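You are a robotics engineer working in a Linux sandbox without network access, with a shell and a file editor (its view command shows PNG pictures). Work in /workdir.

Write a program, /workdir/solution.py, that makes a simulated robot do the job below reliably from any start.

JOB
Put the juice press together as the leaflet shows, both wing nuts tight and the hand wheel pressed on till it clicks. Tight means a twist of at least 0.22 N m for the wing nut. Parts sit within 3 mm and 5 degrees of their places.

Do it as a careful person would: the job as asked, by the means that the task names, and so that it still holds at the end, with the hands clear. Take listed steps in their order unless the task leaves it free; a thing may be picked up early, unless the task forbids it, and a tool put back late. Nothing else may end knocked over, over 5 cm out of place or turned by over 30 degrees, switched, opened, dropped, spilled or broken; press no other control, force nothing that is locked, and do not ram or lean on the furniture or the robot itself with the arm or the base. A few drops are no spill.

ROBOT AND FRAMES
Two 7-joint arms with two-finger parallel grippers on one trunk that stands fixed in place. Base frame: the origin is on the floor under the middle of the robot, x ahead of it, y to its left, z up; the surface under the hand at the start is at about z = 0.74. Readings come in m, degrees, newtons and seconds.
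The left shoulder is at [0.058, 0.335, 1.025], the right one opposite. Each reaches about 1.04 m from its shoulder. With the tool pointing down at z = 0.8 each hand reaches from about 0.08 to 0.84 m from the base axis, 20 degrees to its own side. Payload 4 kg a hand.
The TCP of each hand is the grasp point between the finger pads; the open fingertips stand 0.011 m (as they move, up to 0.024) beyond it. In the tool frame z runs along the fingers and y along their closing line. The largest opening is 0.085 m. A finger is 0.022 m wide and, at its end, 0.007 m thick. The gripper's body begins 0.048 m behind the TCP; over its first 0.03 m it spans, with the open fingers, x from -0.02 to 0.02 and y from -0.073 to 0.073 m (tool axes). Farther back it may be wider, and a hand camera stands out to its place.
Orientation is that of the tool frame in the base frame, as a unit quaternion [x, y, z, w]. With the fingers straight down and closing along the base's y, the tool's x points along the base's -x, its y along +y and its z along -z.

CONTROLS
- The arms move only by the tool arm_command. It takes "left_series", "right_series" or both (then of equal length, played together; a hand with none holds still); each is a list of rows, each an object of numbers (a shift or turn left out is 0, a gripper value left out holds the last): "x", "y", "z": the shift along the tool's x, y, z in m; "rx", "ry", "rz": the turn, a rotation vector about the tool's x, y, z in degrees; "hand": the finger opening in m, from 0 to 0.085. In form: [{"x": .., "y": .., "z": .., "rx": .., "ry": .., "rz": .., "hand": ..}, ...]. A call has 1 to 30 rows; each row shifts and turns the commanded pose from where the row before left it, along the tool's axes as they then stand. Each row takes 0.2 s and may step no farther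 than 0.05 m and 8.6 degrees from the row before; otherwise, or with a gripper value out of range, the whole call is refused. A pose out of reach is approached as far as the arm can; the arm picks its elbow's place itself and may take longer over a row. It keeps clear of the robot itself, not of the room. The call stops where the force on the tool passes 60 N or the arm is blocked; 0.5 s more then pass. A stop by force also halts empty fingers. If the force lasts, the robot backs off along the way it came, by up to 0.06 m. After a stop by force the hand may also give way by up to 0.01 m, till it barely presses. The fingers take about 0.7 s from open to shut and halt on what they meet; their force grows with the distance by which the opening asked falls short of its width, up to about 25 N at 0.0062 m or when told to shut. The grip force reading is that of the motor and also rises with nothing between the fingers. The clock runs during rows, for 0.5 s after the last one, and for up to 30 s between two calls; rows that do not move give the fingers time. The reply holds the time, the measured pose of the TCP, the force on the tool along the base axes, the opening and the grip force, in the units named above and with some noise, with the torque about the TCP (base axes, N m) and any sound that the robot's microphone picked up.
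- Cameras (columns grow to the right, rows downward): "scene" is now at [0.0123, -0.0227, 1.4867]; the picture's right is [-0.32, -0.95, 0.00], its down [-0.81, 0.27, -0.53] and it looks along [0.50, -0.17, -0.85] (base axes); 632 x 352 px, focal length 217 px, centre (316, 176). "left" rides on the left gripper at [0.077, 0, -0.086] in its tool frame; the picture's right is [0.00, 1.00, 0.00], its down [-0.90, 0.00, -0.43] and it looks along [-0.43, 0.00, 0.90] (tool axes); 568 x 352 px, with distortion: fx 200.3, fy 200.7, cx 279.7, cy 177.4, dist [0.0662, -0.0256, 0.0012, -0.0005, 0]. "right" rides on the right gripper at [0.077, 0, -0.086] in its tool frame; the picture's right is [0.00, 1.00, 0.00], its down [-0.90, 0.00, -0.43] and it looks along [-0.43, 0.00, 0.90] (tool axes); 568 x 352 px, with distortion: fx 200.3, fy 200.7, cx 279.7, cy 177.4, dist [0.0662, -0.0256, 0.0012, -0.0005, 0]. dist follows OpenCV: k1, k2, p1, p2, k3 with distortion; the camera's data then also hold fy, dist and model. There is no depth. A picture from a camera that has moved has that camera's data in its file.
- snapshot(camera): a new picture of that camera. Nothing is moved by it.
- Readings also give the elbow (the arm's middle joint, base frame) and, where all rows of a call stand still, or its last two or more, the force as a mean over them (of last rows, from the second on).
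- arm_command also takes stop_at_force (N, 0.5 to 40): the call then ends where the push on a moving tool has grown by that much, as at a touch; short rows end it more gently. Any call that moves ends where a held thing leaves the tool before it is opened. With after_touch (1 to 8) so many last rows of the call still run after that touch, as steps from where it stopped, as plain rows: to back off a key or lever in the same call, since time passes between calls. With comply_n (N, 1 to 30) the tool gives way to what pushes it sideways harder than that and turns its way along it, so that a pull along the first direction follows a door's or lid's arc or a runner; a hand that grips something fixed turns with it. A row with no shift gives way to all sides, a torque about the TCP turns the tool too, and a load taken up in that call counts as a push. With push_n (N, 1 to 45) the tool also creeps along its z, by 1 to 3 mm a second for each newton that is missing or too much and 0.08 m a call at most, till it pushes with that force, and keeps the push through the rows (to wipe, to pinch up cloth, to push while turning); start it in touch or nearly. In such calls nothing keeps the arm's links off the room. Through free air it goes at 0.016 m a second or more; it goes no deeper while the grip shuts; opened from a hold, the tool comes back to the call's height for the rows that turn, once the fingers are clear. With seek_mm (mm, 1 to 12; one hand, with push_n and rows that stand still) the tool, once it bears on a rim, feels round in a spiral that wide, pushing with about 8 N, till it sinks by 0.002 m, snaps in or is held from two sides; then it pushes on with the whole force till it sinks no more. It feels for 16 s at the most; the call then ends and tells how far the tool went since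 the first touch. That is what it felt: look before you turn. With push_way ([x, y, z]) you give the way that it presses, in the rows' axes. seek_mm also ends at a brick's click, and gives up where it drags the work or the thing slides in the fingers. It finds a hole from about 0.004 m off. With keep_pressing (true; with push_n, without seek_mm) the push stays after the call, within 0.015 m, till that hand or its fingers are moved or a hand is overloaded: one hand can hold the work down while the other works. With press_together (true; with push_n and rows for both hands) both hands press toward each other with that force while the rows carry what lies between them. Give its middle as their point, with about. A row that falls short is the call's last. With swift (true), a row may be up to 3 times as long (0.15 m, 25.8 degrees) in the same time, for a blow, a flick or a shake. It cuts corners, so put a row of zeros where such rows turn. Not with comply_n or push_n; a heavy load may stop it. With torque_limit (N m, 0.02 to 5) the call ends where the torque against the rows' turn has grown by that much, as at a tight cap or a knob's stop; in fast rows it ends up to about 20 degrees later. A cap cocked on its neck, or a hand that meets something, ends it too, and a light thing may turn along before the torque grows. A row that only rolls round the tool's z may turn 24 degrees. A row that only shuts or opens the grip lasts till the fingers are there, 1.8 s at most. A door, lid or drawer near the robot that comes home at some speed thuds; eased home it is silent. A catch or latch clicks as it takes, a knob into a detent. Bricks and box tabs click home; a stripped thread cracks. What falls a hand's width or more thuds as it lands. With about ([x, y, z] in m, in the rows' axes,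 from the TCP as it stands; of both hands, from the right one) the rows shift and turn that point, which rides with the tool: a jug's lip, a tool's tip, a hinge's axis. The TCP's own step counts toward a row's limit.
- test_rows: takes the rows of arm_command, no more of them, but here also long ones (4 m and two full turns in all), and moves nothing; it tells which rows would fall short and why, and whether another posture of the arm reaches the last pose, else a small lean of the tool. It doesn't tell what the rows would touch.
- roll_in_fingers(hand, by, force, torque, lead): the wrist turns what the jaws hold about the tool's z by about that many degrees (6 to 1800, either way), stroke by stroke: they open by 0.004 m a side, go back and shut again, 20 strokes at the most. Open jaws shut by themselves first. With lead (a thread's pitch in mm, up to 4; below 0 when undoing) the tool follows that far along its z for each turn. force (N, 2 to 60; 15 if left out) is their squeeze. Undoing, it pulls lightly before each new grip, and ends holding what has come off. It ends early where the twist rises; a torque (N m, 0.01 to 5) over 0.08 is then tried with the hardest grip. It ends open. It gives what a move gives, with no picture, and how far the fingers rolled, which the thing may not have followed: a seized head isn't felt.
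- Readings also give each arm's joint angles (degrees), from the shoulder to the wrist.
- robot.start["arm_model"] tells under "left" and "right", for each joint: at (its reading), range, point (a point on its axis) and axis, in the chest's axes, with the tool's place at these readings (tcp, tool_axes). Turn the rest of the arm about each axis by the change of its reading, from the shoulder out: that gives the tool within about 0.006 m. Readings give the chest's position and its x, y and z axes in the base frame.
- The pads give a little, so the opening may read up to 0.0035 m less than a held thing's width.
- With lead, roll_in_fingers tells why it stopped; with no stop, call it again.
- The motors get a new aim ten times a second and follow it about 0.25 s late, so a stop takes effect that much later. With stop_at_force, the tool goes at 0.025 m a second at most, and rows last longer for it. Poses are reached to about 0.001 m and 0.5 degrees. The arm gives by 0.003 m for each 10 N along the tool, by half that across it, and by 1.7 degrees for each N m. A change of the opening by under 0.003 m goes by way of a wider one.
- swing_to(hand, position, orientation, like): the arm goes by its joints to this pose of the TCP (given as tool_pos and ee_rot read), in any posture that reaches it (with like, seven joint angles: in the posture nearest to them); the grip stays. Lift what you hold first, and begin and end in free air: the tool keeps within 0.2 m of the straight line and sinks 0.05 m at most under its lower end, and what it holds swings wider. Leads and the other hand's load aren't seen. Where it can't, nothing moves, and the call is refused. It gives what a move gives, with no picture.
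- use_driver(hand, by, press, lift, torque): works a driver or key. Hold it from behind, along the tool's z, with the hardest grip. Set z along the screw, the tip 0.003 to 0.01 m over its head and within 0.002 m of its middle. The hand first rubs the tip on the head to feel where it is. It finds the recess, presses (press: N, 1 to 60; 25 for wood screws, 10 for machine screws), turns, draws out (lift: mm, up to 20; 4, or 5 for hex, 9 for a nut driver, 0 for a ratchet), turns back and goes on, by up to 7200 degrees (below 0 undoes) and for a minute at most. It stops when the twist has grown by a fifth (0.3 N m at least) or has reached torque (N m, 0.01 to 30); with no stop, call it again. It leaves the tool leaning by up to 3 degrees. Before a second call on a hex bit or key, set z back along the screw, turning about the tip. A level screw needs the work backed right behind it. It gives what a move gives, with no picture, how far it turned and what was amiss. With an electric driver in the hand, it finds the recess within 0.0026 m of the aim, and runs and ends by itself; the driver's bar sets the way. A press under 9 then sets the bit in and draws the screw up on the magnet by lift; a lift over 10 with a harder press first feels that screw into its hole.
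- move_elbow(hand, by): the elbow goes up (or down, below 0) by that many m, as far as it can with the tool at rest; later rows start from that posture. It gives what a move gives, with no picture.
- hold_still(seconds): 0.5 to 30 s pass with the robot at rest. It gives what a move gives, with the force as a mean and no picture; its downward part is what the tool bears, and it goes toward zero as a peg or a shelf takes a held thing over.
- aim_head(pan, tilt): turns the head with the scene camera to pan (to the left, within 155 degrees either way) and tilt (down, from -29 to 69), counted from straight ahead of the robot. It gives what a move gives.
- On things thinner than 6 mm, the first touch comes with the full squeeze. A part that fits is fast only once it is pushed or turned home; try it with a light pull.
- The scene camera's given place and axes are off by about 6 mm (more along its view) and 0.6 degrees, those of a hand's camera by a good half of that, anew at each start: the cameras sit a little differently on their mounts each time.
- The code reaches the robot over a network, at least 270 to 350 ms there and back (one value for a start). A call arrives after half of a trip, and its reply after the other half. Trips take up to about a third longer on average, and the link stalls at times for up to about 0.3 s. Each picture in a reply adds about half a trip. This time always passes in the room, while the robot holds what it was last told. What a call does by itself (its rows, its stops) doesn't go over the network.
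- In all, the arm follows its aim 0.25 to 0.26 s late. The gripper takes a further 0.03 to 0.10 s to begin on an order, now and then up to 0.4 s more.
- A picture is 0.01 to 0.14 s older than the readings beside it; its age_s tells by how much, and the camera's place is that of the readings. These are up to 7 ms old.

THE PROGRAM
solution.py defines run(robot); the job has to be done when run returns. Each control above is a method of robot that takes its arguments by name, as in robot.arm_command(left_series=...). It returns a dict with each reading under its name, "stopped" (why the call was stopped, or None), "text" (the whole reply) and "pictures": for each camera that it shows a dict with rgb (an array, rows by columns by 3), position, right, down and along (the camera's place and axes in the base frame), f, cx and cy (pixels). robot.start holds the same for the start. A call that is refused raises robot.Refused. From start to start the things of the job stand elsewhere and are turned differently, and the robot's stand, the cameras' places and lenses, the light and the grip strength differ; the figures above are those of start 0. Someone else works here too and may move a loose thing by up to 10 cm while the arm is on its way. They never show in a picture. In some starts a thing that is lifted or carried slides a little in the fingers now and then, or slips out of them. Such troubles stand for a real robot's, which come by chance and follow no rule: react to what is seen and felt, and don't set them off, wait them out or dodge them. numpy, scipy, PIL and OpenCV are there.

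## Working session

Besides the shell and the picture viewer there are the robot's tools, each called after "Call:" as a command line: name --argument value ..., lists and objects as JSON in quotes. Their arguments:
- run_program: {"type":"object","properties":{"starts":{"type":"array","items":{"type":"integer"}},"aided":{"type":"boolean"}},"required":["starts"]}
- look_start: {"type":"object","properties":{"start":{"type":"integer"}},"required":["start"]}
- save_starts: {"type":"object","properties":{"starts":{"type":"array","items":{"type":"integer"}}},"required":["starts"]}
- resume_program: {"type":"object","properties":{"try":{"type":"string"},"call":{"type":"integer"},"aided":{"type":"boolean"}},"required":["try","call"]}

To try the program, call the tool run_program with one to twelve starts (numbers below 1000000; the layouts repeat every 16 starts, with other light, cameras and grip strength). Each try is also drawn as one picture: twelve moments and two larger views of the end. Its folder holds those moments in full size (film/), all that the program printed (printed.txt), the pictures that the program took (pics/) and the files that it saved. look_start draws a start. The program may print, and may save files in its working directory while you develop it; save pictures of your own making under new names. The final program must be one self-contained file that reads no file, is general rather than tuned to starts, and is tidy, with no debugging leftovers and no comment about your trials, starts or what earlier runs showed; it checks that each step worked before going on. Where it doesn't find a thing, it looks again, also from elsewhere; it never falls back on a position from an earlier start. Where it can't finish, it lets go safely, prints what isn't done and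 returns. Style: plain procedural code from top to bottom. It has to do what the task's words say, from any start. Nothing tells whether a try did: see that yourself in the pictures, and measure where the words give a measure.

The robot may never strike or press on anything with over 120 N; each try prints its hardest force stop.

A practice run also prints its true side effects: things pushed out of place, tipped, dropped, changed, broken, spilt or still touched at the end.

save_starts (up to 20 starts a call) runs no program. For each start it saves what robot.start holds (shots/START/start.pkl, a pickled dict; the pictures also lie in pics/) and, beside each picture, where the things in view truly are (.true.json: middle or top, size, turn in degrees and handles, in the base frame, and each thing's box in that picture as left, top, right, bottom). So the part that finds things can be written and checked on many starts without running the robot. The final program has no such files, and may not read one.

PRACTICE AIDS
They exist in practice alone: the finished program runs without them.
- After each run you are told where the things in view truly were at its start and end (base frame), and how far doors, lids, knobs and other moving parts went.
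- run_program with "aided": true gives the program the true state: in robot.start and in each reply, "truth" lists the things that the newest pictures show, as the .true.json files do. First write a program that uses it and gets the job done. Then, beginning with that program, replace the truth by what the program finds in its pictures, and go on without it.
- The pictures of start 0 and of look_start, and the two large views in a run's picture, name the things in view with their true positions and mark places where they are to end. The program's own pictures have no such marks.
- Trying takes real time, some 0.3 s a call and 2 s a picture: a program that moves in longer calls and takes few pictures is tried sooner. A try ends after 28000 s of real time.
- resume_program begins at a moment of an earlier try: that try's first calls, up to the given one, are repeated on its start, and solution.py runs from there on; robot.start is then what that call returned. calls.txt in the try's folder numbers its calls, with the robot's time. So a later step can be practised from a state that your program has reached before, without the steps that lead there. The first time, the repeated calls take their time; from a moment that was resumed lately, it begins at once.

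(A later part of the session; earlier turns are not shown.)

```bash
cd /workdir && cat src/30_find.py
```

```text
# ---------------------------------------------------------------- finding things

def mosaic(pictures, grid):
    """The median of the pictures on a level grid: what stands at that level comes out sharp."""
    layers, shown = map(np.array, zip(*(from_above(picture, grid) for picture in pictures)))
    layers[~shown] = np.inf
    layers.sort(axis=0)
    count = shown.sum(0)[None, ..., None]
    middle = sum(np.take_along_axis(layers, np.maximum(index, 0), 0)[0] for index in ((count - 1) // 2, count // 2)) / 2
    return np.where(count[0] > 0, middle, 1).astype(np.float32)


def ramp(value, zero, one):
    return np.clip((value - zero) / (one - zero), 0, 1)


def likeness(rgb, colour):
    """How well pixels fit a colour's name, from 0 to 1."""
    red, green, blue = np.moveaxis(rgb, -1, 0)
    total = red + green + blue + 0.1
    grey = ramp((rgb.max(-1) - rgb.min(-1)) / total, 0.13, 0.07)
    if colour == 'red':
        return ramp((red - 2 * green + blue) / total, 0.06, 0.18)
    if colour == 'yellow':
        return ramp((green - blue) / total, 0.035, 0.09) * ramp((red - green) / total, 0, 0.025)
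    if colour == 'brass':
        return likeness(rgb, 'yellow') * ramp(green - blue, 0.1, 0.5)
    if colour == 'oak':
        return likeness(rgb, 'yellow') * ramp((red - blue) / total, 0.08, 0.2)
    if colour == 'dark':
        return ramp(total, 2.75, 1.75) * grey
    if colour == 'white':
        return ramp(total, 3.1, 3.55) * grey
    if colour == 'cream':
        return ramp(total + 4 * (red - blue), 3, 4.8) * grey
    return ramp(total, 1.9, 2.3) * grey


def find_table(pictures):
    """Corners of the table top."""
    grid = ground((0.6, 0), (0.55, 1.0), 0.005, TABLE)
    shown = np.any([project(picture, grid)[1] for picture in pictures], axis=0)
    grey = (shown & (likeness(mosaic(pictures, grid), 'grey') > 0.5)).astype(np.uint8)
    _, labels, stats, _ = cv2.connectedComponentsWithStats(cv2.morphologyEx(grey, cv2.MORPH_OPEN, np.ones((5, 5))))
    top = grid[labels == 1 + stats[1:, cv2.CC_STAT_AREA].argmax()]
    return cv2.convexHull(top[:, :2].astype(np.float32))[:, 0]


def painted(outlines, corner, cell, size):
    """A mask of outlines on a grid that begins at this corner."""
    mask = np.zeros(size, np.uint8)
    for points in outlines:
        solid = cv2.contourArea(points.astype(np.float32), oriented=True) > 0
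        cv2.fillPoly(mask, [((points - corner)[:, ::-1] / cell * 16).round().astype(np.int32)], int(solid), shift=4)
    return mask


def spots(kind, pictures, known, centre, reach, floor):
    """Places, off the known things, where the pictures have this kind of thing's patch of colour; the best first."""
    shape = SHAPES[kind]
    size = max(np.linalg.norm(outline(solid), axis=1).max() for solid in shape.patch)
    cell = float(np.clip(size / 16, 0.0015, 0.004))
    grid = ground(centre, np.add(reach, size), cell, floor + shape.level)
    image = likeness(mosaic(pictures, grid), shape.colour)
    taken = [placed(outline(solid), thing.place) for thing in known for solid in SHAPES[thing.kind].bulk
             if thing.place[3] + solid[5] < floor + 0.065 and thing.place[3] + solid[6] > floor]
    table = painted([now.table], grid[0, 0, :2], cell, image.shape)
    free = table > painted(taken, grid[0, 0, :2], cell, image.shape)
    backdrop = np.maximum(image, 1 - cv2.erode(table, np.ones((3, 3))))
    band = int(np.clip(0.6 * size, 0.007, 0.02) / cell)
    half = int(size / cell) + band + 1
    boxy = any(solid[2] for solid in shape.patch)
    best, yaws = np.zeros((2, *image.shape))
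    for yaw in range(0, shape.period, 4) if boxy else [0]:
        inside, unsure = (painted([placed(outline(solid), (0, 0, yaw)) for solid in solids], -half * cell, cell,
                                  (2 * half + 1,) * 2) for solids in (shape.patch, shape.others if boxy else []))
        near, far = (cv2.dilate(inside, cv2.getStructuringElement(cv2.MORPH_ELLIPSE, (2 * n + 1,) * 2)) for n in (1, band))
        around = far > near | unsure
        score = (cv2.filter2D(image, -1, inside / inside.sum()) - cv2.filter2D(backdrop, -1, around / around.sum())) * free
        yaws[score > best] = yaw
        best = np.maximum(best, score)
    peaks = (best == cv2.dilate(best, np.ones((half | 1,) * 2))) & (best > 0.08)
    return sorted(((score, standing(point, yaw, floor)) for score, point, yaw in zip(best[peaks], grid[peaks], yaws[peaks])),
                  key=lambda spot: -spot[0])


def resampled(loop, spacing):
    """Evenly spaced points round a closed line."""
    loop = np.vstack([loop, loop[:1]])
    way = np.r_[0, np.cumsum(np.linalg.norm(np.diff(loop, axis=0), axis=1))]
    stops = np.linspace(0, way[-1], max(int(way[-1] / spacing), 12), endpoint=False)
    return np.stack([np.interp(stops, way, column) for column in loop.T], 1)


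def contour(solid, eye, spacing):
    """The line round a solid as an eye sees it; of a hole, the foot of its far side and the top of its near side."""
    if solid[4] < 0:
        corners = outline(solid)
        return resampled(np.c_[corners, np.where(((corners - solid[:2]) * (eye[:2] - corners)).sum(1) < 0, *solid[5:])], spacing)
    corners = corners_of(solid)
    sight = corners.mean(0) - eye
    across = np.cross([1, 1e-3, 0], sight)
    flat = (corners - eye) @ np.c_[np.cross(sight, across), across, sight]
    return resampled(corners[cv2.convexHull(np.float32(flat[:, :2] / flat[:, 2:]), returnPoints=False)[:, 0]], spacing)


def silhouette(picture, shape, place):
    """Points of a thing's outline against its background, with their pixels and outward normals."""
    eye = (camera_of(picture)[0] - place[[0, 1, 3]]) @ attitude(place)
    spacing = 2 * np.linalg.norm(picture.position - [*place[:2], place[3]]) / picture.fx
    cover = np.zeros(picture.rgb.shape[:2], np.uint8)
    found = []
    for solid in shape.seen + shape.others:
        points = contour(solid, eye, spacing)
        pixels, shown = project(picture, in_room(points, place))
        cv2.fillPoly(cover, [np.clip(pixels, -2000, 2000).round().astype(np.int32)], int(solid[4] >= 0))
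        if solid in shape.seen:
            normal = (np.roll(pixels, -1, 0) - np.roll(pixels, 1, 0))[:, ::-1] * [-1, 1]
            found.append(np.c_[points, pixels, normal / (np.linalg.norm(normal, axis=1)[:, None] + 1e-9)][shown])
    found = np.vstack(found)
    outside = (found[:, 3:5] + 2.2 * found[:, 5:]).round().astype(int)
    found = found[cover[outside[:, 1], outside[:, 0]] == 0]
    return found[:, :3], found[:, 3:5], found[:, 5:]


def edges(picture, shape, place, reach):
    """For each point of the outline the strongest edge nearby: its pixel, contrast and distance."""
    points, pixels, normal = silhouette(picture, shape, place)
    steps = np.arange(-reach - 1.5, reach + 1.6, 0.5)
    probes = pixels[:, None] + steps[:, None] * normal[:, None]
    drops = []
    for tint in TINTS[shape.tint]:
        if tint not in picture.tinted:
            picture.tinted[tint] = cv2.GaussianBlur(picture.rgb @ np.float32(tint), None, 0.7)
        profile = map_coordinates(picture.tinted[tint], [probes[..., 1], probes[..., 0]], order=1, mode='nearest')
        drops.append(profile[:, :-4] - profile[:, 4:])
    drop, steps = np.max(drops, axis=0), steps[2:-2]
    best = 1 + (drop * np.exp(-0.5 * (steps / reach) ** 2))[:, 1:-1].argmax(1)
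    before, peak, after = (drop[np.arange(len(best)), best + k] for k in (-1, 0, 1))
    offset = steps[best] + 0.5 * np.clip(0.5 * (after - before) / np.maximum(2 * peak - before - after, 1e-6), -1, 1)
    return Record(picture=picture, points=points, pixels=pixels + offset[:, None] * normal, normal=normal,
                  weight=ramp(peak, 0.015, 0.08), contrast=peak, offset=offset)


def misfit(match, place, mount=None):
    return ((project(match.picture, in_room(match.points, place), mount)[0] - match.pixels) * match.normal).sum(1)


def agreement(pictures, shape, place, reach=2):
    """The share of the outline that lies on an edge of the pictures."""
    matches = [edges(picture, shape, place, reach) for picture in pictures]
    hits = np.concatenate([match.weight * ramp(abs(match.offset) / reach, 0.9, 0.3) for match in matches])
    return hits.sum() / (len(hits) + 3)


def colouring(pictures, shape, place):
    """How well the pictures have the thing's colour just within the outline of its patch."""
    values = [0]
    for picture in pictures:
        _, pixels, normal = silhouette(picture, Record(seen=shape.patch, others=[]), place)
        columns, rows = (pixels - 2 * normal).round().astype(int).T
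        values.extend(likeness(picture.rgb[rows, columns], shape.colour))
    return ramp(np.mean(values), 0.15, 0.55)


def fit(pictures, shape, place, reaches=(5, 3, 2), free=3):
    """Change the first so many numbers of a place until the thing's outline lies on the edges in the pictures."""
    scale = np.diag([0.001, 0.001, 1, 0.001, 1, 1])[:free]
    for reach in reaches:
        matches = [edges(picture, shape, place, reach) for picture in pictures]

        def errors(change):
            return np.concatenate([match.weight * misfit(match, place + change @ scale) for match in matches]
                                  + [0.03 * change])

        place = place + least_squares(errors, np.zeros(len(scale)), loss='cauchy', f_scale=0.25 * reach,
                                      max_nfev=6).x @ scale
    return place


def showing(pictures, point, count=6):
    """The nearest of the pictures that show a point and its close surroundings."""
    points = point + 0.02 * np.r_[np.eye(3), -np.eye(3)[:2]]
    return sorted((picture for picture in pictures if project(picture, points)[1].all()),
                  key=lambda picture: np.linalg.norm(picture.position - points[2]))[:count]


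def matched(kind, pictures, place):
    """The place of a loose thing that stands about here, turned any way."""
    shape = SHAPES[kind]
    for reach in (5, 3):
        turns = [place + [0, 0, yaw, 0, 0, 0] for yaw in range(0, shape.period or 1, 4 if kind == 'press head' else 12)]
        place = max(turns, key=lambda turned: agreement(pictures[:3], shape, turned, reach + 1))
        place = fit(pictures, shape, place, (reach, reach - 1))
    return place


def find(kind, pictures, known, centre, reach):
    """The place where both colour and outline fit this kind of thing best, and how well, from 0 to 1."""
    best = 0, None
    for colour_score, place in spots(kind, pictures, known, centre, reach, TABLE)[:8]:
        near = showing(pictures, place[[0, 1, 3]])
        if near and np.sqrt(colour_score) > best[0]:
            place = matched(kind, near, place)
            score = np.sqrt(colour_score) * agreement(near, SHAPES[kind], place)
            if score > best[0] and all(np.linalg.norm(thing.place[:2] - place[:2]) > 0.016 for thing in known):
                best = score, place
    return best


def guesses(kind, pictures, known, centre, reach):
    """For the best spots of a fallen thing's colour, at any level, groups of places in which it may lie there."""
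    for floor in TABLE + np.array([0, 0.012, 0.03, 0.045, 0.128]):
        found = spots(kind, pictures, known, centre, reach, floor)[:8 if floor == TABLE else 2]
        for (_, spot), tip in product(found, [(0, 0), *(() if kind == 'stave' else LYING[kind])]):
            yield [tipped(kind, spot, yaw, tip) for yaw in range(0, 360 if any(tip) else SHAPES[kind].period or 1, 15)]
        for lying, yaw, axis in (('flat stave', 90, (1, 0)), ('stave on edge', 0, (0, 1))) if kind == 'stave' else ():
            for (_, spot), tips in product(spots(lying, pictures, known, centre, reach, floor)[:4], ([90], [75, 105, 55, 125])):
                yield [tipped(kind, spot, spot[2] + yaw, np.multiply(tip, axis)) for tip in tips]


def support(kind, place, known):
    """How well a thing would rest here, from 0 to 1: not in the air, not sunk in, not in the place of its like."""
    if any(np.linalg.norm((middle_of(kind, thing.place) - middle_of(kind, place)) * [1, 1, 0.3]) < 0.015
           for thing in known if thing.kind == kind):
        return 0
    points, rows = hull_of(kind, place), pillars(known)
    room = np.maximum(beside(points, rows), points[:, 2, None] - rows[:, 7]).min()
    lowest = points[:, 2].min() - TABLE
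    return ramp(min(room, lowest), 0.012, 0.004) * ramp(lowest, -0.008, -0.003)


def find_fallen(kind, pictures, known, centre, reach, likely):
    """Like find, for a thing that may lie any way and on top of others, or stand at one of some likely places."""
    shape = SHAPES.get('fallen ' + kind, SHAPES[kind])
    rough = []
    for places in [*([place] for place in likely), *guesses(kind, pictures, known, centre, reach)]:
        near = showing(pictures, middle_of(kind, places[0]))
        if len(near) > 1:
            for place in sorted(places, key=lambda place: -agreement(near[:3], shape, place, 5))[:2]:
                place = fit(near[:4], shape, place, (7, 4))
                rough.append((agreement(near, shape, place, 3) * (0.3 + colouring(near, shape, place)), place))
    best, tried = (0, None), []
    for _, start in sorted(rough, key=lambda one: -one[0]):
        middle = middle_of(kind, start)
        if len(tried) == 24 or sum(np.linalg.norm(other - middle) < 0.025 for other in tried) > 5:
            continue
        tried.append(middle)
        near = showing(pictures, middle)
        ways = [(0.85, fit(near, shape, start, (7, 5, 3, 2), 6)), (1, fit(near, shape, start, (4, 2)))]
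        for trust, place in ways if tuple(start[4:]) in [(0, 0), *LYING[kind]] else ways[:1]:
            seen = showing(pictures, middle_of(kind, place))
            if seen:
                score = (trust * ramp(len(seen), -1, 3) * agreement(seen, shape, place) * colouring(seen, shape, place)
                         * support(kind, place, known))
                best = max(best, (score, place), key=lambda one: one[0])
    return best


def calibrate(pictures, fixtures):
    """Fit the places of the fixed things and the mounts of both hand cameras to all the pictures at once."""
    units = np.array([0.001, 0.001, 0.001, 0.1, 0.1, 0.1, 0.001, 0.001])
    for reach in (8, 5, 3, 2, 2):
        matches = [(index, edges(picture, shape, thing.place, reach))
                   for index, (thing, shape) in enumerate(fixtures) for picture in pictures]

        def unpacked(values):
            mounts = dict(zip(HANDS, values[:16].reshape(2, 8) * units))
            return mounts, [thing.place + np.r_[change * [0.001, 0.001, 0.1], 0, 0, 0]
                            for (thing, _), change in zip(fixtures, values[16:].reshape(-1, 3))]

        def errors(values):
            mounts, places = unpacked(values)
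            return np.concatenate([match.weight * misfit(match, places[index], mounts[match.picture.hand])
                                   for index, match in matches] + [0.15 * values[:16]])

        start = np.concatenate([now.mount[hand] / units for hand in HANDS] + [np.zeros(3 * len(fixtures))])
        now.mount, places = unpacked(least_squares(errors, start, loss='cauchy', f_scale=0.2 * reach, max_nfev=6).x)
        for (thing, _), place in zip(fixtures, places):
            thing.place = place
```

```bash
cd /workdir && cat src/40_plan.py src/50_look.py
```

```text
# ---------------------------------------------------------------- planning

def grip_of(span, opening, pinch, deep, step=15, yaw=0, off=(0, 0)):
    """A way to hold a thing. The fingers, opened this far, close on a span at the pinch height, this far off the
    thing's middle, and reach deep below it. They close at the yaw to the thing's y, or whole steps further round."""
    return Record(span=span, opening=opening, pinch=pinch, deep=deep, step=step, yaw=yaw, off=off)


GRIPS = {
    'drain plate': [grip_of(0.0216, 0.042, 0.019, 0.010)],
    'strainer': [grip_of(0.014, 0.032, 0.028, 0.006)],
    'stave': [grip_of(0.010, 0.022, 0.087, 0.012, 180), grip_of(0.024, 0.0325, 0.091, 0.010, 180, yaw=90)],
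    'hoop': [grip_of(0.022, 0.038, 0.009, 0.007, off=(0, y)) for y in (-0.0625, 0.0625)],
    'press head': [grip_of(0.026, 0.045, 0.078, 0.010, 180)],
    'wing nut': [grip_of(0.0185, 0.032, 0.006, 0.0045, 180)] + [
        grip_of(0.004, 0.016, 0.012, 0.007, 180, off=(x, 0)) for x in (-0.0235, 0.0235)],
    'hand wheel': [grip_of(0.0516, 0.066, 0.018, 0.009, 60)],
}
FALLEN_GRIPS = dict(GRIPS, **{
    'strainer': [grip_of(0.030, 0.046, 0.017, 0.009)],
    'stave': [grip_of(span, span + 0.011, pinch, 0.009, 180, yaw) for span, yaw in ((0.010, 0), (0.024, 90))
              for pinch in (0.085, 0.07, 0.05)],
    'wing nut': [grip_of(0.0185, 0.032, 0.006, 0.006, 180), grip_of(0.040, 0.054, 0.014, 0.009, 180, yaw=90)],
    'hand wheel': [grip_of(0.0503, 0.066, 0.02, 0.009)],
    'press head': [*GRIPS['press head'], grip_of(0.013, 0.035, 0.045, 0.009, 180, yaw=90)],
})
LEANS = (0, -8, 8, -16, 16, -24, 24, -32, 32)
TRUNK = np.array([0, 0, 1, 0, 0, 0, 0.15, 2.0])
CRUISE, LOW = 0.845, 0.745


def fingertip(opening):
    """How far the fingertips stand beyond the TCP."""
    return np.sqrt(0.057 ** 2 - (opening / 2 - 0.005) ** 2) - 0.0325


def lowest_finger(opening, lean):
    """The height of the fingertips' lowest corner over the TCP."""
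    return -direction(abs(lean)) @ [fingertip(opening), 0.011]


def hand_balls(opening):
    """Balls (x, y, z, radius) in the tool's frame that cover the hand."""
    tip, half = fingertip(opening), opening / 2
    finger = [(x, half + 0.0035, tip - back, 0.0035) for x in (-0.0075, 0, 0.0075) for back in (0.0035, 0.018, 0.033)]
    finger += [(0, half + 0.016, tip - 0.051, 0.014)] + [(0, 0.043 + 0.12 * opening, z, 0.02) for z in (-0.06, -0.08)]
    side = finger + [(-0.047, 0.008, -0.095, 0.017), (0.05, 0.02, -0.165, 0.036)]
    body = [(0, 0, z, 0.042) for z in np.arange(-0.09, -0.32, -0.036)] + [(0.082, 0, -0.097, 0.03), (-0.042, 0, -0.13, 0.022)]
    return np.vstack([side, np.multiply(side, [1, -1, 1, 1]), body])


def load_balls(kind, place, pose):
    """Points all over a thing, in the frame of the tool that holds it."""
    return np.insert((hull_of(kind, place) - pose[:3]) @ axes(pose), 3, 0, 1)


def others_than(thing):
    return [other for other in now.things if other is not thing]


def obstacles(without=None):
    return np.vstack([pillars(others_than(without)), TRUNK])


def spread(poses, balls, rows):
    """Level gap between each ball at each pose and each pillar, and the height of the balls' middles."""
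    poses = np.atleast_2d(poses)
    middles = poses[:, None, :3] + np.einsum('nij,bj->nbi', axes(poses), balls[:, :3])
    return beside(middles, rows), middles[..., 2]


def clearance(poses, balls, rows):
    """The least room that the balls have at each pose. Fingertips and loads may be down on the table."""
    level, height = spread(poses, balls, rows)
    over = height[..., None] - rows[:, 7]
    room = (np.hypot(np.maximum(level, 0), np.maximum(over, 0)) + np.minimum(np.maximum(level, over), 0)).min(-1)
    return (np.where(balls[:, 3] > 0.01, np.minimum(room, height - TABLE), room) - balls[:, 3]).min(-1)


def raised(poses, balls, rows, margin, floor=TABLE):
    """The poses, lifted where needed so that the balls keep a margin over the pillars and the floor."""
    level, height = spread(poses, balls, rows)
    tops = np.maximum(np.where(level < balls[:, 3, None] + margin, rows[:, 7], 0).max(-1), floor)
    lift = np.maximum((tops + balls[:, 3] + margin - height).max(-1), 0)
    return poses + np.outer(lift, [0, 0, 1, 0, 0]).reshape(np.shape(poses))


def routes(hand, start, goal, balls, rows, floor):
    """Paths that rise where they must, cross over the obstacles and the floor and sink again, all within reach."""
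    least = min(0, spare_reach(hand, start)[0]) - 0.002
    for detour in [(0, 0)] + [size * direction(angle) for size in (0.06, 0.14) for angle in range(0, 360, 45)]:
        via = (start + goal) / 2 + [*detour, 0, 0, 0]
        path = np.vstack([start, line(start, via), line(via, goal)])
        need = raised(path * [1, 1, 0, 1, 1], balls, rows, 0.018, floor)[:, 2]
        need = np.maximum(need, np.maximum(np.r_[need[1:], 0], np.r_[0, need[:-1]]))
        need = np.minimum(np.maximum.accumulate(need), np.maximum.accumulate(need[::-1])[::-1])
        path[:, 2] = np.maximum(path[:, 2] if floor > LOW else min(start[2], goal[2]), need)
        corners = np.vstack([start, path, goal])
        path = np.vstack([line(*pair, 0.045) for pair in zip(corners, corners[1:]) if abs(pair[1] - pair[0]).max() > 1e-6] or [goal])
        if spare_reach(hand, path).min() > least:
            yield path


def route(hand, start, goal, balls, rows):
    """A path for the hand, well above the table if it can reach that; None if there is none."""
    return next(chain.from_iterable(routes(hand, start, goal, balls, rows, floor) for floor in (CRUISE, LOW)), None)


def low_route(hand, start, goal, balls, rows):
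    """The path on which a load stays lowest, so that it would not fall far; None if there is none."""
    def height_by_length(path):
        return np.linalg.norm(np.diff(path[:, :3], axis=0), axis=1) @ (path[1:, 2] - TABLE)

    return min(routes(hand, start, goal, balls, rows, LOW), key=height_by_length, default=None)


def holds(hand, place, grip, lean, step):
    """The poses in which a hand holds a thing at this place."""
    poses = np.zeros((360 // step, 5))
    poses[:, 3], poses[:, 4] = place[2] + grip.yaw + np.arange(0, 360, step), lean
    upright, sideways = direction(abs(lean))
    past_pinch = (grip.deep - 0.011 * sideways) / upright
    pinched = place[[0, 1, 3]] + grip.pinch * UP + axes(poses * [1, 1, 1, 1, 0]) @ [*grip.off, 0]
    poses[:, :3] = pinched - axes(poses)[..., 2] * (fingertip(grip.span) - past_pinch)
    return unwound(hand, poses)


def awkwardness(hand, poses, grip, rows):
    """What each pose costs in room, reach and turn of the wrist; infinite where it can't be had."""
    spare = np.minimum(spare_reach(hand, poses), spare_reach(hand, poses + [0, 0, 0.05, 0, 0]))
    room = np.full(len(poses), -1.0)
    if spare.max() > 0:
        room[spare > 0] = clearance(poses[spare > 0], hand_balls(grip.opening), rows)
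    roll = poses[:, 3] - bearing(shoulder_to_wrist(hand, poses)) - 180
    cost = 4 * ramp(room, 0.012, 0) ** 2 + 2 * ramp(spare, 0.04, 0) ** 2 + (roll / 180) ** 2 + (poses[:, 4] / 20) ** 2
    cost += sum(3 * (abs(poses - failed) < [0.01, 0.01, 0.01, 20, 6]).all(1) for failed in now.failed)
    return np.where(room > 0.001, cost, np.inf)


def easiest(hand, place, grip, lean, step, rows):
    """The two easiest holds, with their costs."""
    poses = holds(hand, place, grip, lean, step)
    costs = awkwardness(hand, poses, grip, rows)
    return [(costs[index], poses[index]) for index in costs.argsort()[:2] if costs[index] < np.inf]


def direct(things, target):
    """The easiest way to take one of these like things straight to the target, or None.
    A nut that is to be screwed on has to be held by its boss, with the tool along its axis."""
    kind = things[0].kind
    screwed = kind == 'wing nut' and target[3] > TABLE
    any_yaw = kind in ('wing nut', 'hand wheel')
    around = [obstacles(thing) for thing in things]
    ways = []
    for hand, grip, lean in product(HANDS, GRIPS[kind][:1 if screwed else None], (0,) if screwed else LEANS):
        puts = easiest(hand, target, grip, lean, 15 if any_yaw else grip.step, around[0])
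        for thing, rows in zip(things, around) if puts else ():
            for (pick_cost, pick), (put_cost, put) in product(easiest(hand, thing.place, grip, lean, grip.step, rows), puts):
                ways.append(Record(cost=pick_cost + put_cost + grip.yaw / 90, thing=thing, hand=hand, grip=grip,
                                   pick=pick, put=put, lean=lean, target=target, rows=rows))
    for way in sorted(ways, key=lambda way: way.cost)[:40]:
        way.load = load_balls(kind, way.thing.place, way.pick)
        if route(way.hand, way.pick, way.put, np.vstack([hand_balls(way.grip.opening), way.load]), way.rows) is not None:
            return way
    return None


def slot_places():
    return [standing(placed(slot, now.rack.place), now.rack.place[2], TABLE + 0.012) for slot in SLOTS]


def free_points(rows, near):
    """Points of the table with room round them; the nearest first."""
    points = [point for point in ground((0.5, -0.1), (0.25, 0.65), 0.05, TABLE).reshape(-1, 3)
              if cv2.pointPolygonTest(now.table, tuple(point[:2]), True) > 0.09 and beside(point, rows).min() > 0.06]
    return sorted(points, key=lambda point: np.linalg.norm(point[:2] - near[:2]))


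def resting_places(thing):
    """Free places where a thing can be set down on its way; the nearest first."""
    if thing.kind == 'stave':
        return [place for place in sorted(slot_places(), key=lambda place: np.linalg.norm(place[:2] - thing.place[:2]))
                if all(np.linalg.norm(other.place[:2] - place[:2]) > 0.015 for other in now.things if other.kind == 'stave')]
    rows = obstacles(thing)
    places = [standing(point, thing.place[2], TABLE) for point in free_points(rows, thing.place)]
    return [place for place in places if beside(hull_of(thing.kind, place), rows).min() > 0.03]


def resting_pose(way, start):
    """The easiest pose that puts the held thing on a free part of the table, or None."""
    balls = np.vstack([hand_balls(way.grip.opening), way.load])
    poses = np.array([[*point, yaw, way.lean] for point in free_points(way.rows, start)[:40] for yaw in range(0, 360, 30)])
    if not len(poses):
        return None
    poses[:, :2] -= (axes(poses) @ way.load[:, :3].mean(0))[:, :2]
    poses[:, 2] -= min((way.load[:, :3] @ axes(poses[0])[2]).min(), lowest_finger(way.grip.span, way.lean) - 0.002)
    poses = unwound(way.hand, poses)
    costs = awkwardness(way.hand, poses, way.grip, way.rows) + 4 * np.linalg.norm(poses[:, :2] - start[:2], axis=1)
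    for index in costs.argsort()[:min(12, np.isfinite(costs).sum())]:
        if (clearance(poses[index], way.load, way.rows)[0] > 0.02
                and route(way.hand, start, poses[index], balls, way.rows) is not None):
            return poses[index]
    return None


def fallen_holds(thing, grip, rows):
    """Poses that hold a fallen thing with the fingertips off the floor, each with the turn that would set it upright."""
    frame, middle = attitude(thing.place), middle_of(thing.kind, thing.place)
    for end, spin in product((1, -1) if thing.kind == 'stave' else (1,), range(0, 360, grip.step)):
        closing, axis = frame[:, :2] @ direction(spin + grip.yaw + 90), end * frame[:, 2]
        if abs(closing[2]) < (0.5 if grip.step == 180 else 0.135):
            yaw = bearing(closing) - 90
            pinched = middle + axis * (grip.pinch - top_of(thing.kind) / 2) + frame[:, :2] @ placed(grip.off, (0, 0, spin))
            poses = np.array([[*pinched, yaw, lean] for lean in range(-60, 40, 15)])
            poses[:, :3] -= axes(poses)[..., 2] * (fingertip(grip.span) - grip.deep)
            fingers = np.vstack([balls[balls[:, 3] < 0.01] for balls in (hand_balls(grip.span), hand_balls(grip.opening))])
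            floor = np.vstack([rows[rows[:, 7] < pinched[2] - 0.003], TRUNK])
            yield raised(poses, fingers, floor, 0.0025), np.degrees(np.arctan2(axis[:2] @ direction(yaw), axis[2]))


def off_the_table(way):
    """Whether the hand, at the way's lean, stays clear of the table when its load stands on it."""
    balls, up = hand_balls(way.grip.opening), axes([0, 0, 0, 0, way.lean])[2]
    return (balls[:, :3] @ up - balls[:, 3])[balls[:, 3] > 0.01].min() > (way.load[:, :3] @ up).min() + 0.003


def righting(thing):
    """The easiest way to set a fallen thing on the table: upright, or as nearly so as a hand can turn it at once."""
    rows, ways = obstacles(thing), []
    for hand, grip in product(HANDS, FALLEN_GRIPS[thing.kind]):
        for poses, tip in fallen_holds(thing, grip, rows):
            poses = unwound(hand, poses)
            costs = awkwardness(hand, poses, grip, rows) + 40 * abs(grip.pinch - 0.07)
            for cost, pose in zip(costs[costs < np.inf], poses[costs < np.inf]):
                load = load_balls(thing.kind, thing.place, pose)
                for lean in (pose[4] + tip, pose[4], *(() if thing.kind == 'stave' else (-60, -45, -30, 30, 45))):
                    tilt = abs(wrap(pose[4] + tip - lean))
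                    ways.append(Record(cost=cost + (lean / 30) ** 2 + min((tilt / 10) ** 2, 15 + tilt / 5), thing=thing, hand=hand,
                                       grip=grip, pick=pose, lean=lean, target=None, rows=rows, load=load))
    ways = [way for way in sorted(ways, key=lambda way: way.cost) if -100 < way.lean < 65 and off_the_table(way)]
    return next((way for way in ways[:30] if resting_pose(way, way.pick) is not None), None)


def plan(things, target):
    """The easiest next move towards the target: straight there, or else to a place from where it is easier."""
    if tip_of(things[0].place):
        return righting(things[0])
    best = direct(things, target)
    bar = best.cost - 1.5 if best else np.inf
    for thing in things if bar > 1.5 else ():
        for place in resting_places(thing)[:25]:
            first = direct([thing], place)
            if first and first.cost < bar:
                stand, thing.place = thing.place, place
                onward = direct([thing], target)
                thing.place = stand
                if onward and onward.cost < bar:
                    best, bar = first, max(first.cost, onward.cost) - 0.5
    return best or righting(things[0])


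# ---------------------------------------------------------------- going about and looking

SURVEY = {'right': [(0.36, -0.45), (0.58, -0.42), (0.56, -0.14), (0.36, -0.14)],
          'left': [(0.36, 0.42), (0.58, 0.36), (0.56, 0.1), (0.36, 0.1)]}
WHOLE_TABLE = (0.58, -0.1), (0.42, 0.8)
SURE = {'hoop': 0.35, 'press head': 0.3, 'drain plate': 0.25, 'hand wheel': 0.4, 'wing nut': 0.25, 'strainer': 0.55}


def lifted(pose, height):
    return pose + [0, 0, height, 0, 0]


def travel(hand, pose, opening, way):
    balls = np.vstack([hand_balls(way.grip.opening), way.load] if way else [hand_balls(opening), hand_balls(width(hand))])
    path = (low_route if way else route)(hand, pose_of(hand), unwound(hand, pose), balls, obstacles(way and way.thing))
    arrived = path is not None and follow(hand, path, opening)
    if way and not holding(way):
        raise Lost
    return arrived


def wound_up(hand):
    """Whether the shoulder has turned far away from the elbow-up posture."""
    return abs(now.reply[hand + '_joint angles'][0] - posture(hand, pose_of(hand))[0][0, 0]) > 55


def go(hand, pose, opening, way=None):
    """Take a hand over everything to a pose, with the other one out of the way; tells whether it got there.
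    With a way, it carries its thing. An arm that winds itself up is set right by its joints."""
    if now.out not in (None, hand) and not go(now.out, PARK[now.out], OPEN):
        raise Trouble(f'the {now.out} hand does not get out of the way')
    now.out = hand
    if travel(hand, pose, opening, way) and (way or not wound_up(hand)):
        return True
    if not travel(hand, PARK[hand], opening, way):
        shift(hand, max(1.15 - pose_of(hand)[2], 0) * UP)
    if pose_of(hand)[2] > 1.05:
        swing(hand, PARK[hand])
    return travel(hand, pose, opening, way)


def view(hand, point, roll, lean, height):
    """A picture of a point, from as near to the wanted pose as the hand can reach."""
    outward = bearing(point[:2] - SHOULDER[hand][:2])
    pose = np.array([0, 0, height, outward + 180 + roll, lean])
    camera, sight = axes(pose) @ CAMERA_PLACE, axes(pose) @ [-0.28, 0, 0.96]
    pose[:2] = (point - camera - sight * (point[2] - height - camera[2]) / sight[2])[:2]
    poses = unwound(hand, pose - np.outer(np.arange(0, 0.5, 0.01), [*direction(outward), 0, 0, 0]))
    poses = raised(poses, hand_balls(OPEN), obstacles(), 0.03)
    within = poses[(spare_reach(hand, poses) > 0.008) & (poses[:, 0] > 0.2)]
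    if len(within):
        go(hand, within[0], OPEN)
    return look(hand)


def survey():
    """Pictures of the whole table from high up."""
    pictures = []
    for hand in HANDS:
        for x, y in SURVEY[hand]:
            go(hand, np.array([x, y, 1.13, 180, -22]), OPEN)
            pictures.append(look(hand))
    return pictures


def add_thing(kind, place):
    now.things.append(Record(kind=kind, place=place, fitted=False, just_seen=False))
    return now.things[-1]


def find_fixture(kind, pictures):
    found = spots(kind, pictures, now.things, *WHOLE_TABLE, TABLE)
    if not found or found[0][0] < 0.4:
        pictures += survey()
        found = spots(kind, pictures, now.things, *WHOLE_TABLE, TABLE)
    if not found or found[0][0] < 0.3:
        raise Trouble(f'the {kind} is not to be seen')
    return add_thing(kind, found[0][1])


def take_stock():
    """Find the fixed things, set the cameras right by them, and find the loose parts."""
    for hand in HANDS:
        swing(hand, PARK[hand])
    pictures = survey()
    now.table = find_table(pictures)
    now.base = find_fixture('base', pictures)
    find_fixture('leaflet', pictures)
    now.rack = find_fixture('rack', pictures)
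    base, rack = (np.r_[thing.place[:2], TABLE + 0.05] for thing in (now.base, now.rack))
    for point, roll, lean in ((rack, -70, 0), (rack, 0, -20), (rack, 80, 0), (base, 140, 0), (base, 70, 0), (base, 0, -25),
                              (base, -70, 0), (base, -140, 0)):
        pictures.append(view('left', point, roll, lean, 1.0))
    for point, roll, lean in ((base, -140, 0), (base, -70, -20), (base, 0, 0), (base, 70, -20), (base, 140, 0), (rack, 70, 0),
                              (rack, 0, -25)):
        pictures.append(view('right', point, roll, lean, 1.0))
    calibrate(pictures, [(now.base, SHAPES['base']), (now.rack, SHAPES['full rack'])])
    if agreement(pictures, SHAPES['base'], now.base.place) < 0.6:
        raise Trouble('the base is not seen clearly enough')
    for place in slot_places():
        add_thing('stave', place)
    for kind in ('hoop', 'press head', 'drain plate', 'hand wheel', 'wing nut', 'wing nut', 'strainer'):
        score, place = find(kind, pictures, now.things, *WHOLE_TABLE)
        if score < SURE[kind]:
            score, place = find(kind, survey(), now.things, *WHOLE_TABLE)
        if score < SURE[kind]:
            raise Trouble(f'the {kind} is not to be seen')
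        add_thing(kind, place)


def still_there(hand, thing):
    """Look at a part from close by and correct its place."""
    score, place = find(thing.kind, [look(hand)], others_than(thing), thing.place[:2], 0.012)
    if score < 0.25 or np.linalg.norm(place[:2] - thing.place[:2]) > 0.02:
        return False
    thing.place = place
    return True


def look_for(thing, point, likely):
    """Find a part again, however it lies: round this point first, then on the whole table, and last from all sides."""
    kind, others = thing.kind, others_than(thing)
    best, surveyed = (0, None), False
    for _ in range(5):
        hand = 'left' if point[1] > 0.02 else 'right'
        pictures = [view(hand, point, roll, 18, 0.91) for roll in (-135, -45, 45, 135)]
        score, place = find_fallen(kind, pictures, others, point[:2], 0.25, likely)
        close = score > 0.3 and np.linalg.norm((middle_of(kind, place) - point)[:2]) < 0.05
        if close and score > best[0]:
            best = score, place
        if close or score < 0.3:
            if surveyed or best[0] > 0.6:
                break
            score, place = find_fallen(kind, pictures + survey(), others, *WHOLE_TABLE, likely)
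            surveyed = True
            if place is None:
                break
        point = middle_of(kind, place)
    if best[1] is None:
        raise Trouble(f'the {kind} is not to be seen')
    thing.place = best[1] if tip_of(best[1]) > 3 else standing(best[1], *best[1][2:4])
    thing.just_seen = True
```

```bash
cd /workdir && cat src/60_work.py; cat dev/hook_main.py; cat dev/mk.sh; cat dev/lg.sh
```

```text
# ---------------------------------------------------------------- picking up and setting down

DEPTH = {'drain plate': 0.014, 'strainer': 0.016, 'stave': 0.014, 'hoop': 0.013, 'press head': 0.031, 'wing nut': 0.003,
         'hand wheel': 0.011}
PITCH = 0.00125


def where(hand, point):
    """Where a point is that rides with the tool."""
    position, frame = measured(hand)
    return position + frame @ point


def centre(hand, point, goal, tolerance):
    """Bring a point of the tool to the goal, which the arm hits only roughly each time; False if it touches."""
    for _ in range(4):
        error = goal - where(hand, point)
        if np.linalg.norm(error[:2]) < tolerance and abs(error[2]) < 0.002:
            break
        if shift(hand, error, stop_at_force=5):
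            return False
    return True


def lower(hand, point, goal, depth, beyond, tolerance, force):
    """Centre a point of the tool this far over the goal, then let it down till it is beyond it or touches.
    Tells how far above the goal it ends."""
    if centre(hand, point, goal + depth * UP, tolerance):
        error = goal - where(hand, point)
        shift(hand, error * [0.5, 0.5, 1] - beyond * UP, stop_at_force=force)
    return where(hand, point)[2] - goal[2]


def holding(way):
    return abs(width(way.hand) - way.grip.span + 0.0005) < 0.0033


def overlap(way, pose):
    """How far the fingertips reach below the top of the thing that they hold in this pose."""
    return (way.load[:, :3] @ axes(pose)[2]).max() - lowest_finger(way.grip.span, pose[4])


def let_go(way):
    """Open the fingers and draw them off the thing."""
    set_fingers(way.hand, max(way.grip.opening, width(way.hand) + 0.007))
    shift(way.hand, (overlap(way, pose_of(way.hand)) + 0.012) * UP)


def slide_out(way, margin):
    """Draw a thing sideways from under what hangs over it."""
    steps = (np.arange(0, 0.07, 0.003)[:, None, None] * direction(np.arange(0, 360, 15))).reshape(-1, 2)
    poses = lifted(way.pick, 0.004) + np.pad(steps, ((0, 0), (0, 3)))
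    rows = way.rows[beside(way.pick[:2], way.rows).argsort()[:30]]
    free = np.minimum(clearance(poses, way.load, rows) - margin, clearance(poses, hand_balls(way.grip.span), rows)) > 0
    if free.argmax():
        shift(way.hand, 0.0015 * UP)
        shift(way.hand, np.r_[steps[free.argmax()], 0], stop_at_force=12)


def reach_down(way, depth):
    """Bring the fingers from above to the pick, or a little beside it if one of them meets an edge; tells whether
    they got there."""
    hand = way.hand
    if follow(hand, line(pose_of(hand), lifted(way.pick, depth)), stop_at_force=5):
        for aside in (0, 0.003, -0.003):
            if lower(hand, np.zeros(3), way.pick[:3] + aside * axes(way.pick)[:, 1], depth, 0, 0.001, 4) < 0.004:
                if now.reply['stopped']:
                    shift(hand, 0.001 * UP)
                return True
            shift(hand, 0.006 * UP)
    shift(hand, 0.03 * UP)
    now.failed.append(way.pick)
    return False


def pick_up(way):
    """Grip a thing and lift it a little; tells whether the hand has it."""
    hand, thing, grip = way.hand, way.thing, way.grip
    depth = overlap(way, way.pick) + 0.006
    upright_on_table = thing.place[3] == TABLE and not tip_of(thing.place)
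    check = upright_on_table and thing.kind != 'stave' and way.target is not None
    just_seen, thing.just_seen = thing.just_seen, False
    opening = OPEN if check else grip.opening
    if not go(hand, raised(lifted(way.pick, 0.06 if check else depth), hand_balls(opening), way.rows, 0.012), opening):
        now.failed.append(way.pick)
        return False
    if check:
        if not still_there(hand, thing) and not just_seen:
            return False
        way.pick = min(holds(hand, thing.place, grip, way.pick[4], grip.step), key=lambda pose: abs(pose[3] - way.pick[3]))
        set_fingers(hand, grip.opening)
    if not reach_down(way, depth):
        return False
    set_fingers(hand, 0)
    position, frame = measured(hand)
    way.point = (thing.place[[0, 1, 3]] - position) @ frame
    way.point[1] = -grip.off[1]
    if not holding(way):
        now.failed.append(way.pick)
        let_go(way)
        return False
    if hull_of(thing.kind, thing.place)[:, 2].min() < TABLE + 0.004:
        slide_out(way, 0.004 if upright_on_table else 0)
    shift(hand, 0.02 * UP)
    if not holding(way):
        raise Lost
    return True


def carry_over(way, pose, height):
    """Carry the thing to at least this height over a pose; tells whether it got there."""
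    return go(way.hand, raised(lifted(pose, height), np.vstack([hand_balls(way.grip.span), way.load]), way.rows, 0.012), 0, way)


def put_aside(way):
    """Set what the hand holds on a free part of the table and let go; tells about where it then is."""
    hand = way.hand
    way.grip = Record(**dict(vars(way.grip), span=width(hand), opening=min(max(way.grip.opening, width(hand) + 0.01), OPEN)))
    pose = resting_pose(way, pose_of(hand))
    if pose is not None and carry_over(way, pose, 0.025):
        lower(hand, np.zeros(3), pose[:3], 0.02, 0.012, 0.003, 3)
    else:
        shift(hand, -0.3 * UP, stop_at_force=3)
    point = where(hand, way.load[:, :3].mean(0))
    let_go(way)
    return point


def drag_clear(thing):
    """Put the shut fingers on a thing that no grip fits and draw it into the open; tells about where it then is."""
    rows, points = obstacles(thing), hull_of(thing.kind, thing.place)
    steps = np.insert(0.04 * direction(np.arange(0, 360, 15)), 2, 0, 1)
    step = max(steps, key=lambda step: sum(np.sort(beside(points + share * step, rows).min(1))[:20].sum() for share in (0.3, 1)))
    middle = middle_of(thing.kind, thing.place)
    top = points[np.linalg.norm((points - middle)[:, :2], axis=1).argsort()[:12], 2].max()
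    grip, ways = grip_of(0, 0, 0, 0), []
    for hand in HANDS:
        poses = unwound(hand, [[*middle[:2], top + fingertip(0), yaw, 0] for yaw in range(0, 360, 15)])
        costs = awkwardness(hand, poses, grip, rows) + awkwardness(hand, poses + [*step, 0, 0], grip, rows)
        ways.append(Record(cost=costs.min(), hand=hand, pick=poses[costs.argmin()]))
    way = min(ways, key=lambda way: way.cost)
    if way.cost == np.inf or not go(way.hand, raised(lifted(way.pick, 0.02), hand_balls(0), rows, 0.012), 0):
        raise Trouble(f'no hand can get at the {thing.kind}')
    lower(way.hand, np.zeros(3), way.pick[:3], 0.01, 0.012, 0.002, 3)
    play(way.hand, [dict(zip(ROW, step @ measured(way.hand)[1] / 8))] * 8, push_n=4)
    shift(way.hand, 0.03 * UP)
    return middle + step


# ---------------------------------------------------------------- fitting the parts

def set_down(way, force):
    """Carry the thing over its target and let it down till it bears; tells how far above the target that is."""
    depth = DEPTH[way.thing.kind] + 0.006
    if not carry_over(way, way.put, depth + 0.012):
        raise Lost
    gap = lower(way.hand, way.point, way.target[[0, 1, 3]], depth, 0.006, 0.0007, force)
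    if not holding(way):
        raise Lost
    return gap


def feel_in(way, force, seek):
    """Feel round for the way in; tells how far above the target the thing then is."""
    play(way.hand, [{'x': 0}] * 3, push_n=force, seek_mm=seek)
    return where(way.hand, way.point)[2] - way.target[3]


def seat(way, seek):
    if set_down(way, 10) > 0.003:
        if feel_in(way, 8, seek) > 0.008:
            return False
        shift(way.hand, (way.target[[0, 1, 3]] - where(way.hand, way.point)) * [0.7, 0.7, 0], stop_at_force=6)
    return True


def press_on(way, seek):
    """Push the hand wheel onto the spindle till it clicks."""
    set_down(way, 10)
    if 'snap' not in now.reply['text']:
        feel_in(way, 25, seek)
    return 'snap' in now.reply['text'] and 'pop' not in now.reply['text']


def fast(hand):
    """Try with a light pull whether the held thing is fixed."""
    before = measured(hand)[0][2]
    return bool(play(hand, [{'z': -0.0015}] * 6, stop_at_force=8)) and measured(hand)[0][2] < before + 0.005


def tighten(hand):
    """Turn on in small steps: the fingers slide round the boss till they meet the wings, then the twist rises."""
    for _ in range(10):
        play(hand, [{'rz': 3.5}] * 2)
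        if now.reply[hand + '_wrist_torque'][2] > 0.6:
            return True
    return False


def screw_on(way, seek):
    """Start a wing nut on its stud and run it down, half a turn to a grip, till it is tight."""
    hand = way.hand
    last_yaw = bearing(way.put[:2] - SHOULDER[hand][:2]) + 90
    way.put[3] = last_yaw + 240
    if set_down(way, 4) > 0.0015 and seek > 3:
        feel_in(way, 6, 3)
    for _ in range(4):
        play(hand, [{'rz': 15}] * 4, push_n=4, torque_limit=0.2)
    if not fast(hand):
        return False
    pose = np.r_[way.target[:2], pose_of(hand)[2] + 0.002, 0, 0]
    for _ in range(22):
        pose[3] = pose_of(hand)[3] + 180
        play(hand, [{'hand': 0.052}] + [{'rz': -22.5}] * 8)
        follow(hand, [pose])
        set_fingers(hand, 0)
        if width(hand) < 0.002:
            raise Lost
        count = round((pose[3] - last_yaw) / 18)
        pose[2] -= PITCH * count / 20
        if play(hand, [{'rz': 18, 'z': PITCH / 20}] * count, torque_limit=0.15) and tighten(hand):
            return True
    raise Trouble('the wing nut does not get tight')


def move_part(way, finish):
    """Take a thing along a way; None if it ends at the way's target, else the point round which to look for it."""
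    try:
        if not pick_up(way):
            return middle_of(way.thing.kind, way.thing.place)
        if way.target is not None and any(finish(way, seek) for seek in (3, 6)):
            let_go(way)
            return None
    except Lost:
        pass
    try:
        if width(way.hand) > 0.002:
            return put_aside(way)
    except Lost:
        pass
    return np.r_[pose_of(way.hand)[:2], TABLE + 0.02]


def bring(loose, target, finish):
    """Take one of these like things to a target, whatever happens to it on the way, and give that thing."""
    now.failed = []
    for _ in range(9):
        way = plan(loose, target)
        thing = way.thing if way else loose[0]
        loose = [thing]
        point = move_part(way, finish if way.target is target else seat) if way else drag_clear(thing)
        if point is not None:
            look_for(thing, point, [thing.place, target, *(resting_places(thing) if thing.kind == 'stave' else ())])
            continue
        thing.place = way.target.copy()
        if thing.kind == 'wing nut':
            thing.place[2] = pose_of(way.hand)[3]
        if way.target is target:
            return thing
    raise Trouble(f'the {thing.kind} could not be brought to its place')


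def loose_parts(kind):
    return [thing for thing in now.things if thing.kind == kind and not thing.fitted]


def clear_base():
    """Set the head further off if its bar hangs over the base."""
    for head in loose_parts('press head'):
        hull = hull_of(head.kind, head.place)
        if beside(hull[hull[:, 2] > TABLE + 0.05], pillars([now.base])).min() < 0.004:
            ways = [way for way in (direct([head], place) for place in resting_places(head)[:30]) if way]
            if not ways:
                raise Trouble('the press head is in the way, with no room for it elsewhere')
            rooms = [beside(hull_of(head.kind, way.target), way.rows).min() for way in ways]
            bring([head], ways[np.argmin([way.cost + ramp(room, 0.08, 0.03) for way, room in zip(ways, rooms)])].target, seat)


def fit_part(kind, x, y, yaw, height, finish=seat):
    """Take a loose part of this kind to a place given in the base's frame."""
    target = standing(placed((x, y), now.base.place), now.base.place[2] + yaw, TABLE + height)
    bring(loose_parts(kind), target, finish).fitted = True


def withdraw():
    """Let down and release what the hand may still hold, and take the hand away."""
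    hand = now.out
    if hand and now.reply[hand + '_finger_force'] > 10 and width(hand) > 0.002:
        shift(hand, -0.3 * UP, stop_at_force=3)
        set_fingers(hand, min(width(hand) + 0.012, OPEN))
    if hand:
        go(hand, PARK[hand], OPEN)


def run(robot):
    now.robot, now.reply, now.things, now.out, now.failed = robot, robot.start, [], None, []
    now.aim, now.doubt = {}, {}
    now.mount = {hand: np.zeros(8) for hand in HANDS}
    now.grey = {hand: np.full(3, 160.0) for hand in HANDS}
    steps = [('drain plate', 0, 0, 0, 0.028), ('strainer', -SOCKET, 0, 0, 0.022),
             *(('stave', *POCKET * direction(angle), angle + 90, 0.028)
               for angle in (-90, 90, -60, -120, -30, -150, 0, 180, 30, 150, 60, 120)),
             ('hoop', 0, 0, 0, 0.115), ('press head', 0, 0, 90, 0.100),
             *(('wing nut', 0, side, 0, 0.192, screw_on) for side in (-POST, POST)),
             ('hand wheel', 0, 0, 0, 0.205, press_on)]
    try:
        take_stock()
        clear_base()
        while steps:
            fit_part(*steps[0])
            del steps[0]
        print('The press is put together.')
    except (Trouble, robot.Refused) as trouble:
        print(f'Stopped: {trouble}. Not fitted:', ', '.join(step[0] for step in steps))
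    withdraw()

import traceback
def _wrap(name,show):
    f=globals()[name]
    def g(*a,**k):
        r=f(*a,**k); log('   #',name,show(r,*a)); return r
    globals()[name]=g
_wrap('plan',lambda w,*a: w and f'{w.thing.kind} {w.hand} cost {w.cost:.2f} span {w.grip.span} from {w.thing.place} to {w.target} pick {w.pick} put {getattr(w,"put",w.lean)}')
_wrap('find',lambda r,*a:(a[0],round(float(r[0]),2),r[1]))
_wrap('lower',lambda r,h,p,g,*a:f'gap {r*1000:.1f} off {np.round((where(h,p)-g)[:2]*1000,1)}')
_wrap('feel_in',lambda r,w,*a:f'gap {r*1000:.1f} off {np.round((where(w.hand,w.point)[:2]-w.target[:2])*1000,1)}')
_wrap('calibrate',lambda r,*a:(now.mount,now.base.place,now.rack.place))
_wrap('find_fallen',lambda r,*a:(a[0],round(float(r[0]),2),r[1],r[1] is not None and middle_of(a[0],r[1])))
_lf=look_for
def look_for(thing,point,likely):
    print(f'look_for {thing.kind} [{now.robot.n}] t{now.reply["time"]:.0f}',point); _save(); _lf(thing,point,likely); log('   # found',thing.place)
def _save():
    pickle.dump({k:v for k,v in vars(now).items() if k not in('robot','reply')},open(f'state_{now.robot.n}.pkl','wb'))
_fit=fit_part
def fit_part(*a,**k):
    _save(); print(f'== [{now.robot.n}] t{now.reply["time"]:.0f}',a[0],np.round(a[1:4],3)); return _fit(*a,**k)
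_run=run
def run(robot):
    try: _run(_Spy(robot))
    except Exception: print(traceback.format_exc()[-500:])
#!/bin/bash
cd /workdir; cat src/*.py dev/hook_log.py dev/hook_main.py "$@" > solution.py; python -c "import ast;ast.parse(open('solution.py').read())"
#!/bin/bash
# lg.sh run from to width
awk -v a=$2 -v b=${3:-99999} '{ if (match($0,/\[[0-9]+\]/) && RSTART<6) n=substr($0,RSTART+1,RLENGTH-2)+0; if (n>=a && n<=b) print }' runs/$1/log.txt | grep -v '^ *File\|^    [a-z~(_]\|^     ' | sed "s/ q\[[^]]*\]//; s/'stop_at_force'/sf/; s/'torque_limit'/tl/; s/the torque grew by the amount asked/TORQ/; s/it sank and bears again, or is held from two sides/SANK/; s/  */ /g" | { if [ -z "$T" ]; then sed 's/ T\[[^]]*\]//'; else cat; fi; } | cut -c1-${4:-200}
```

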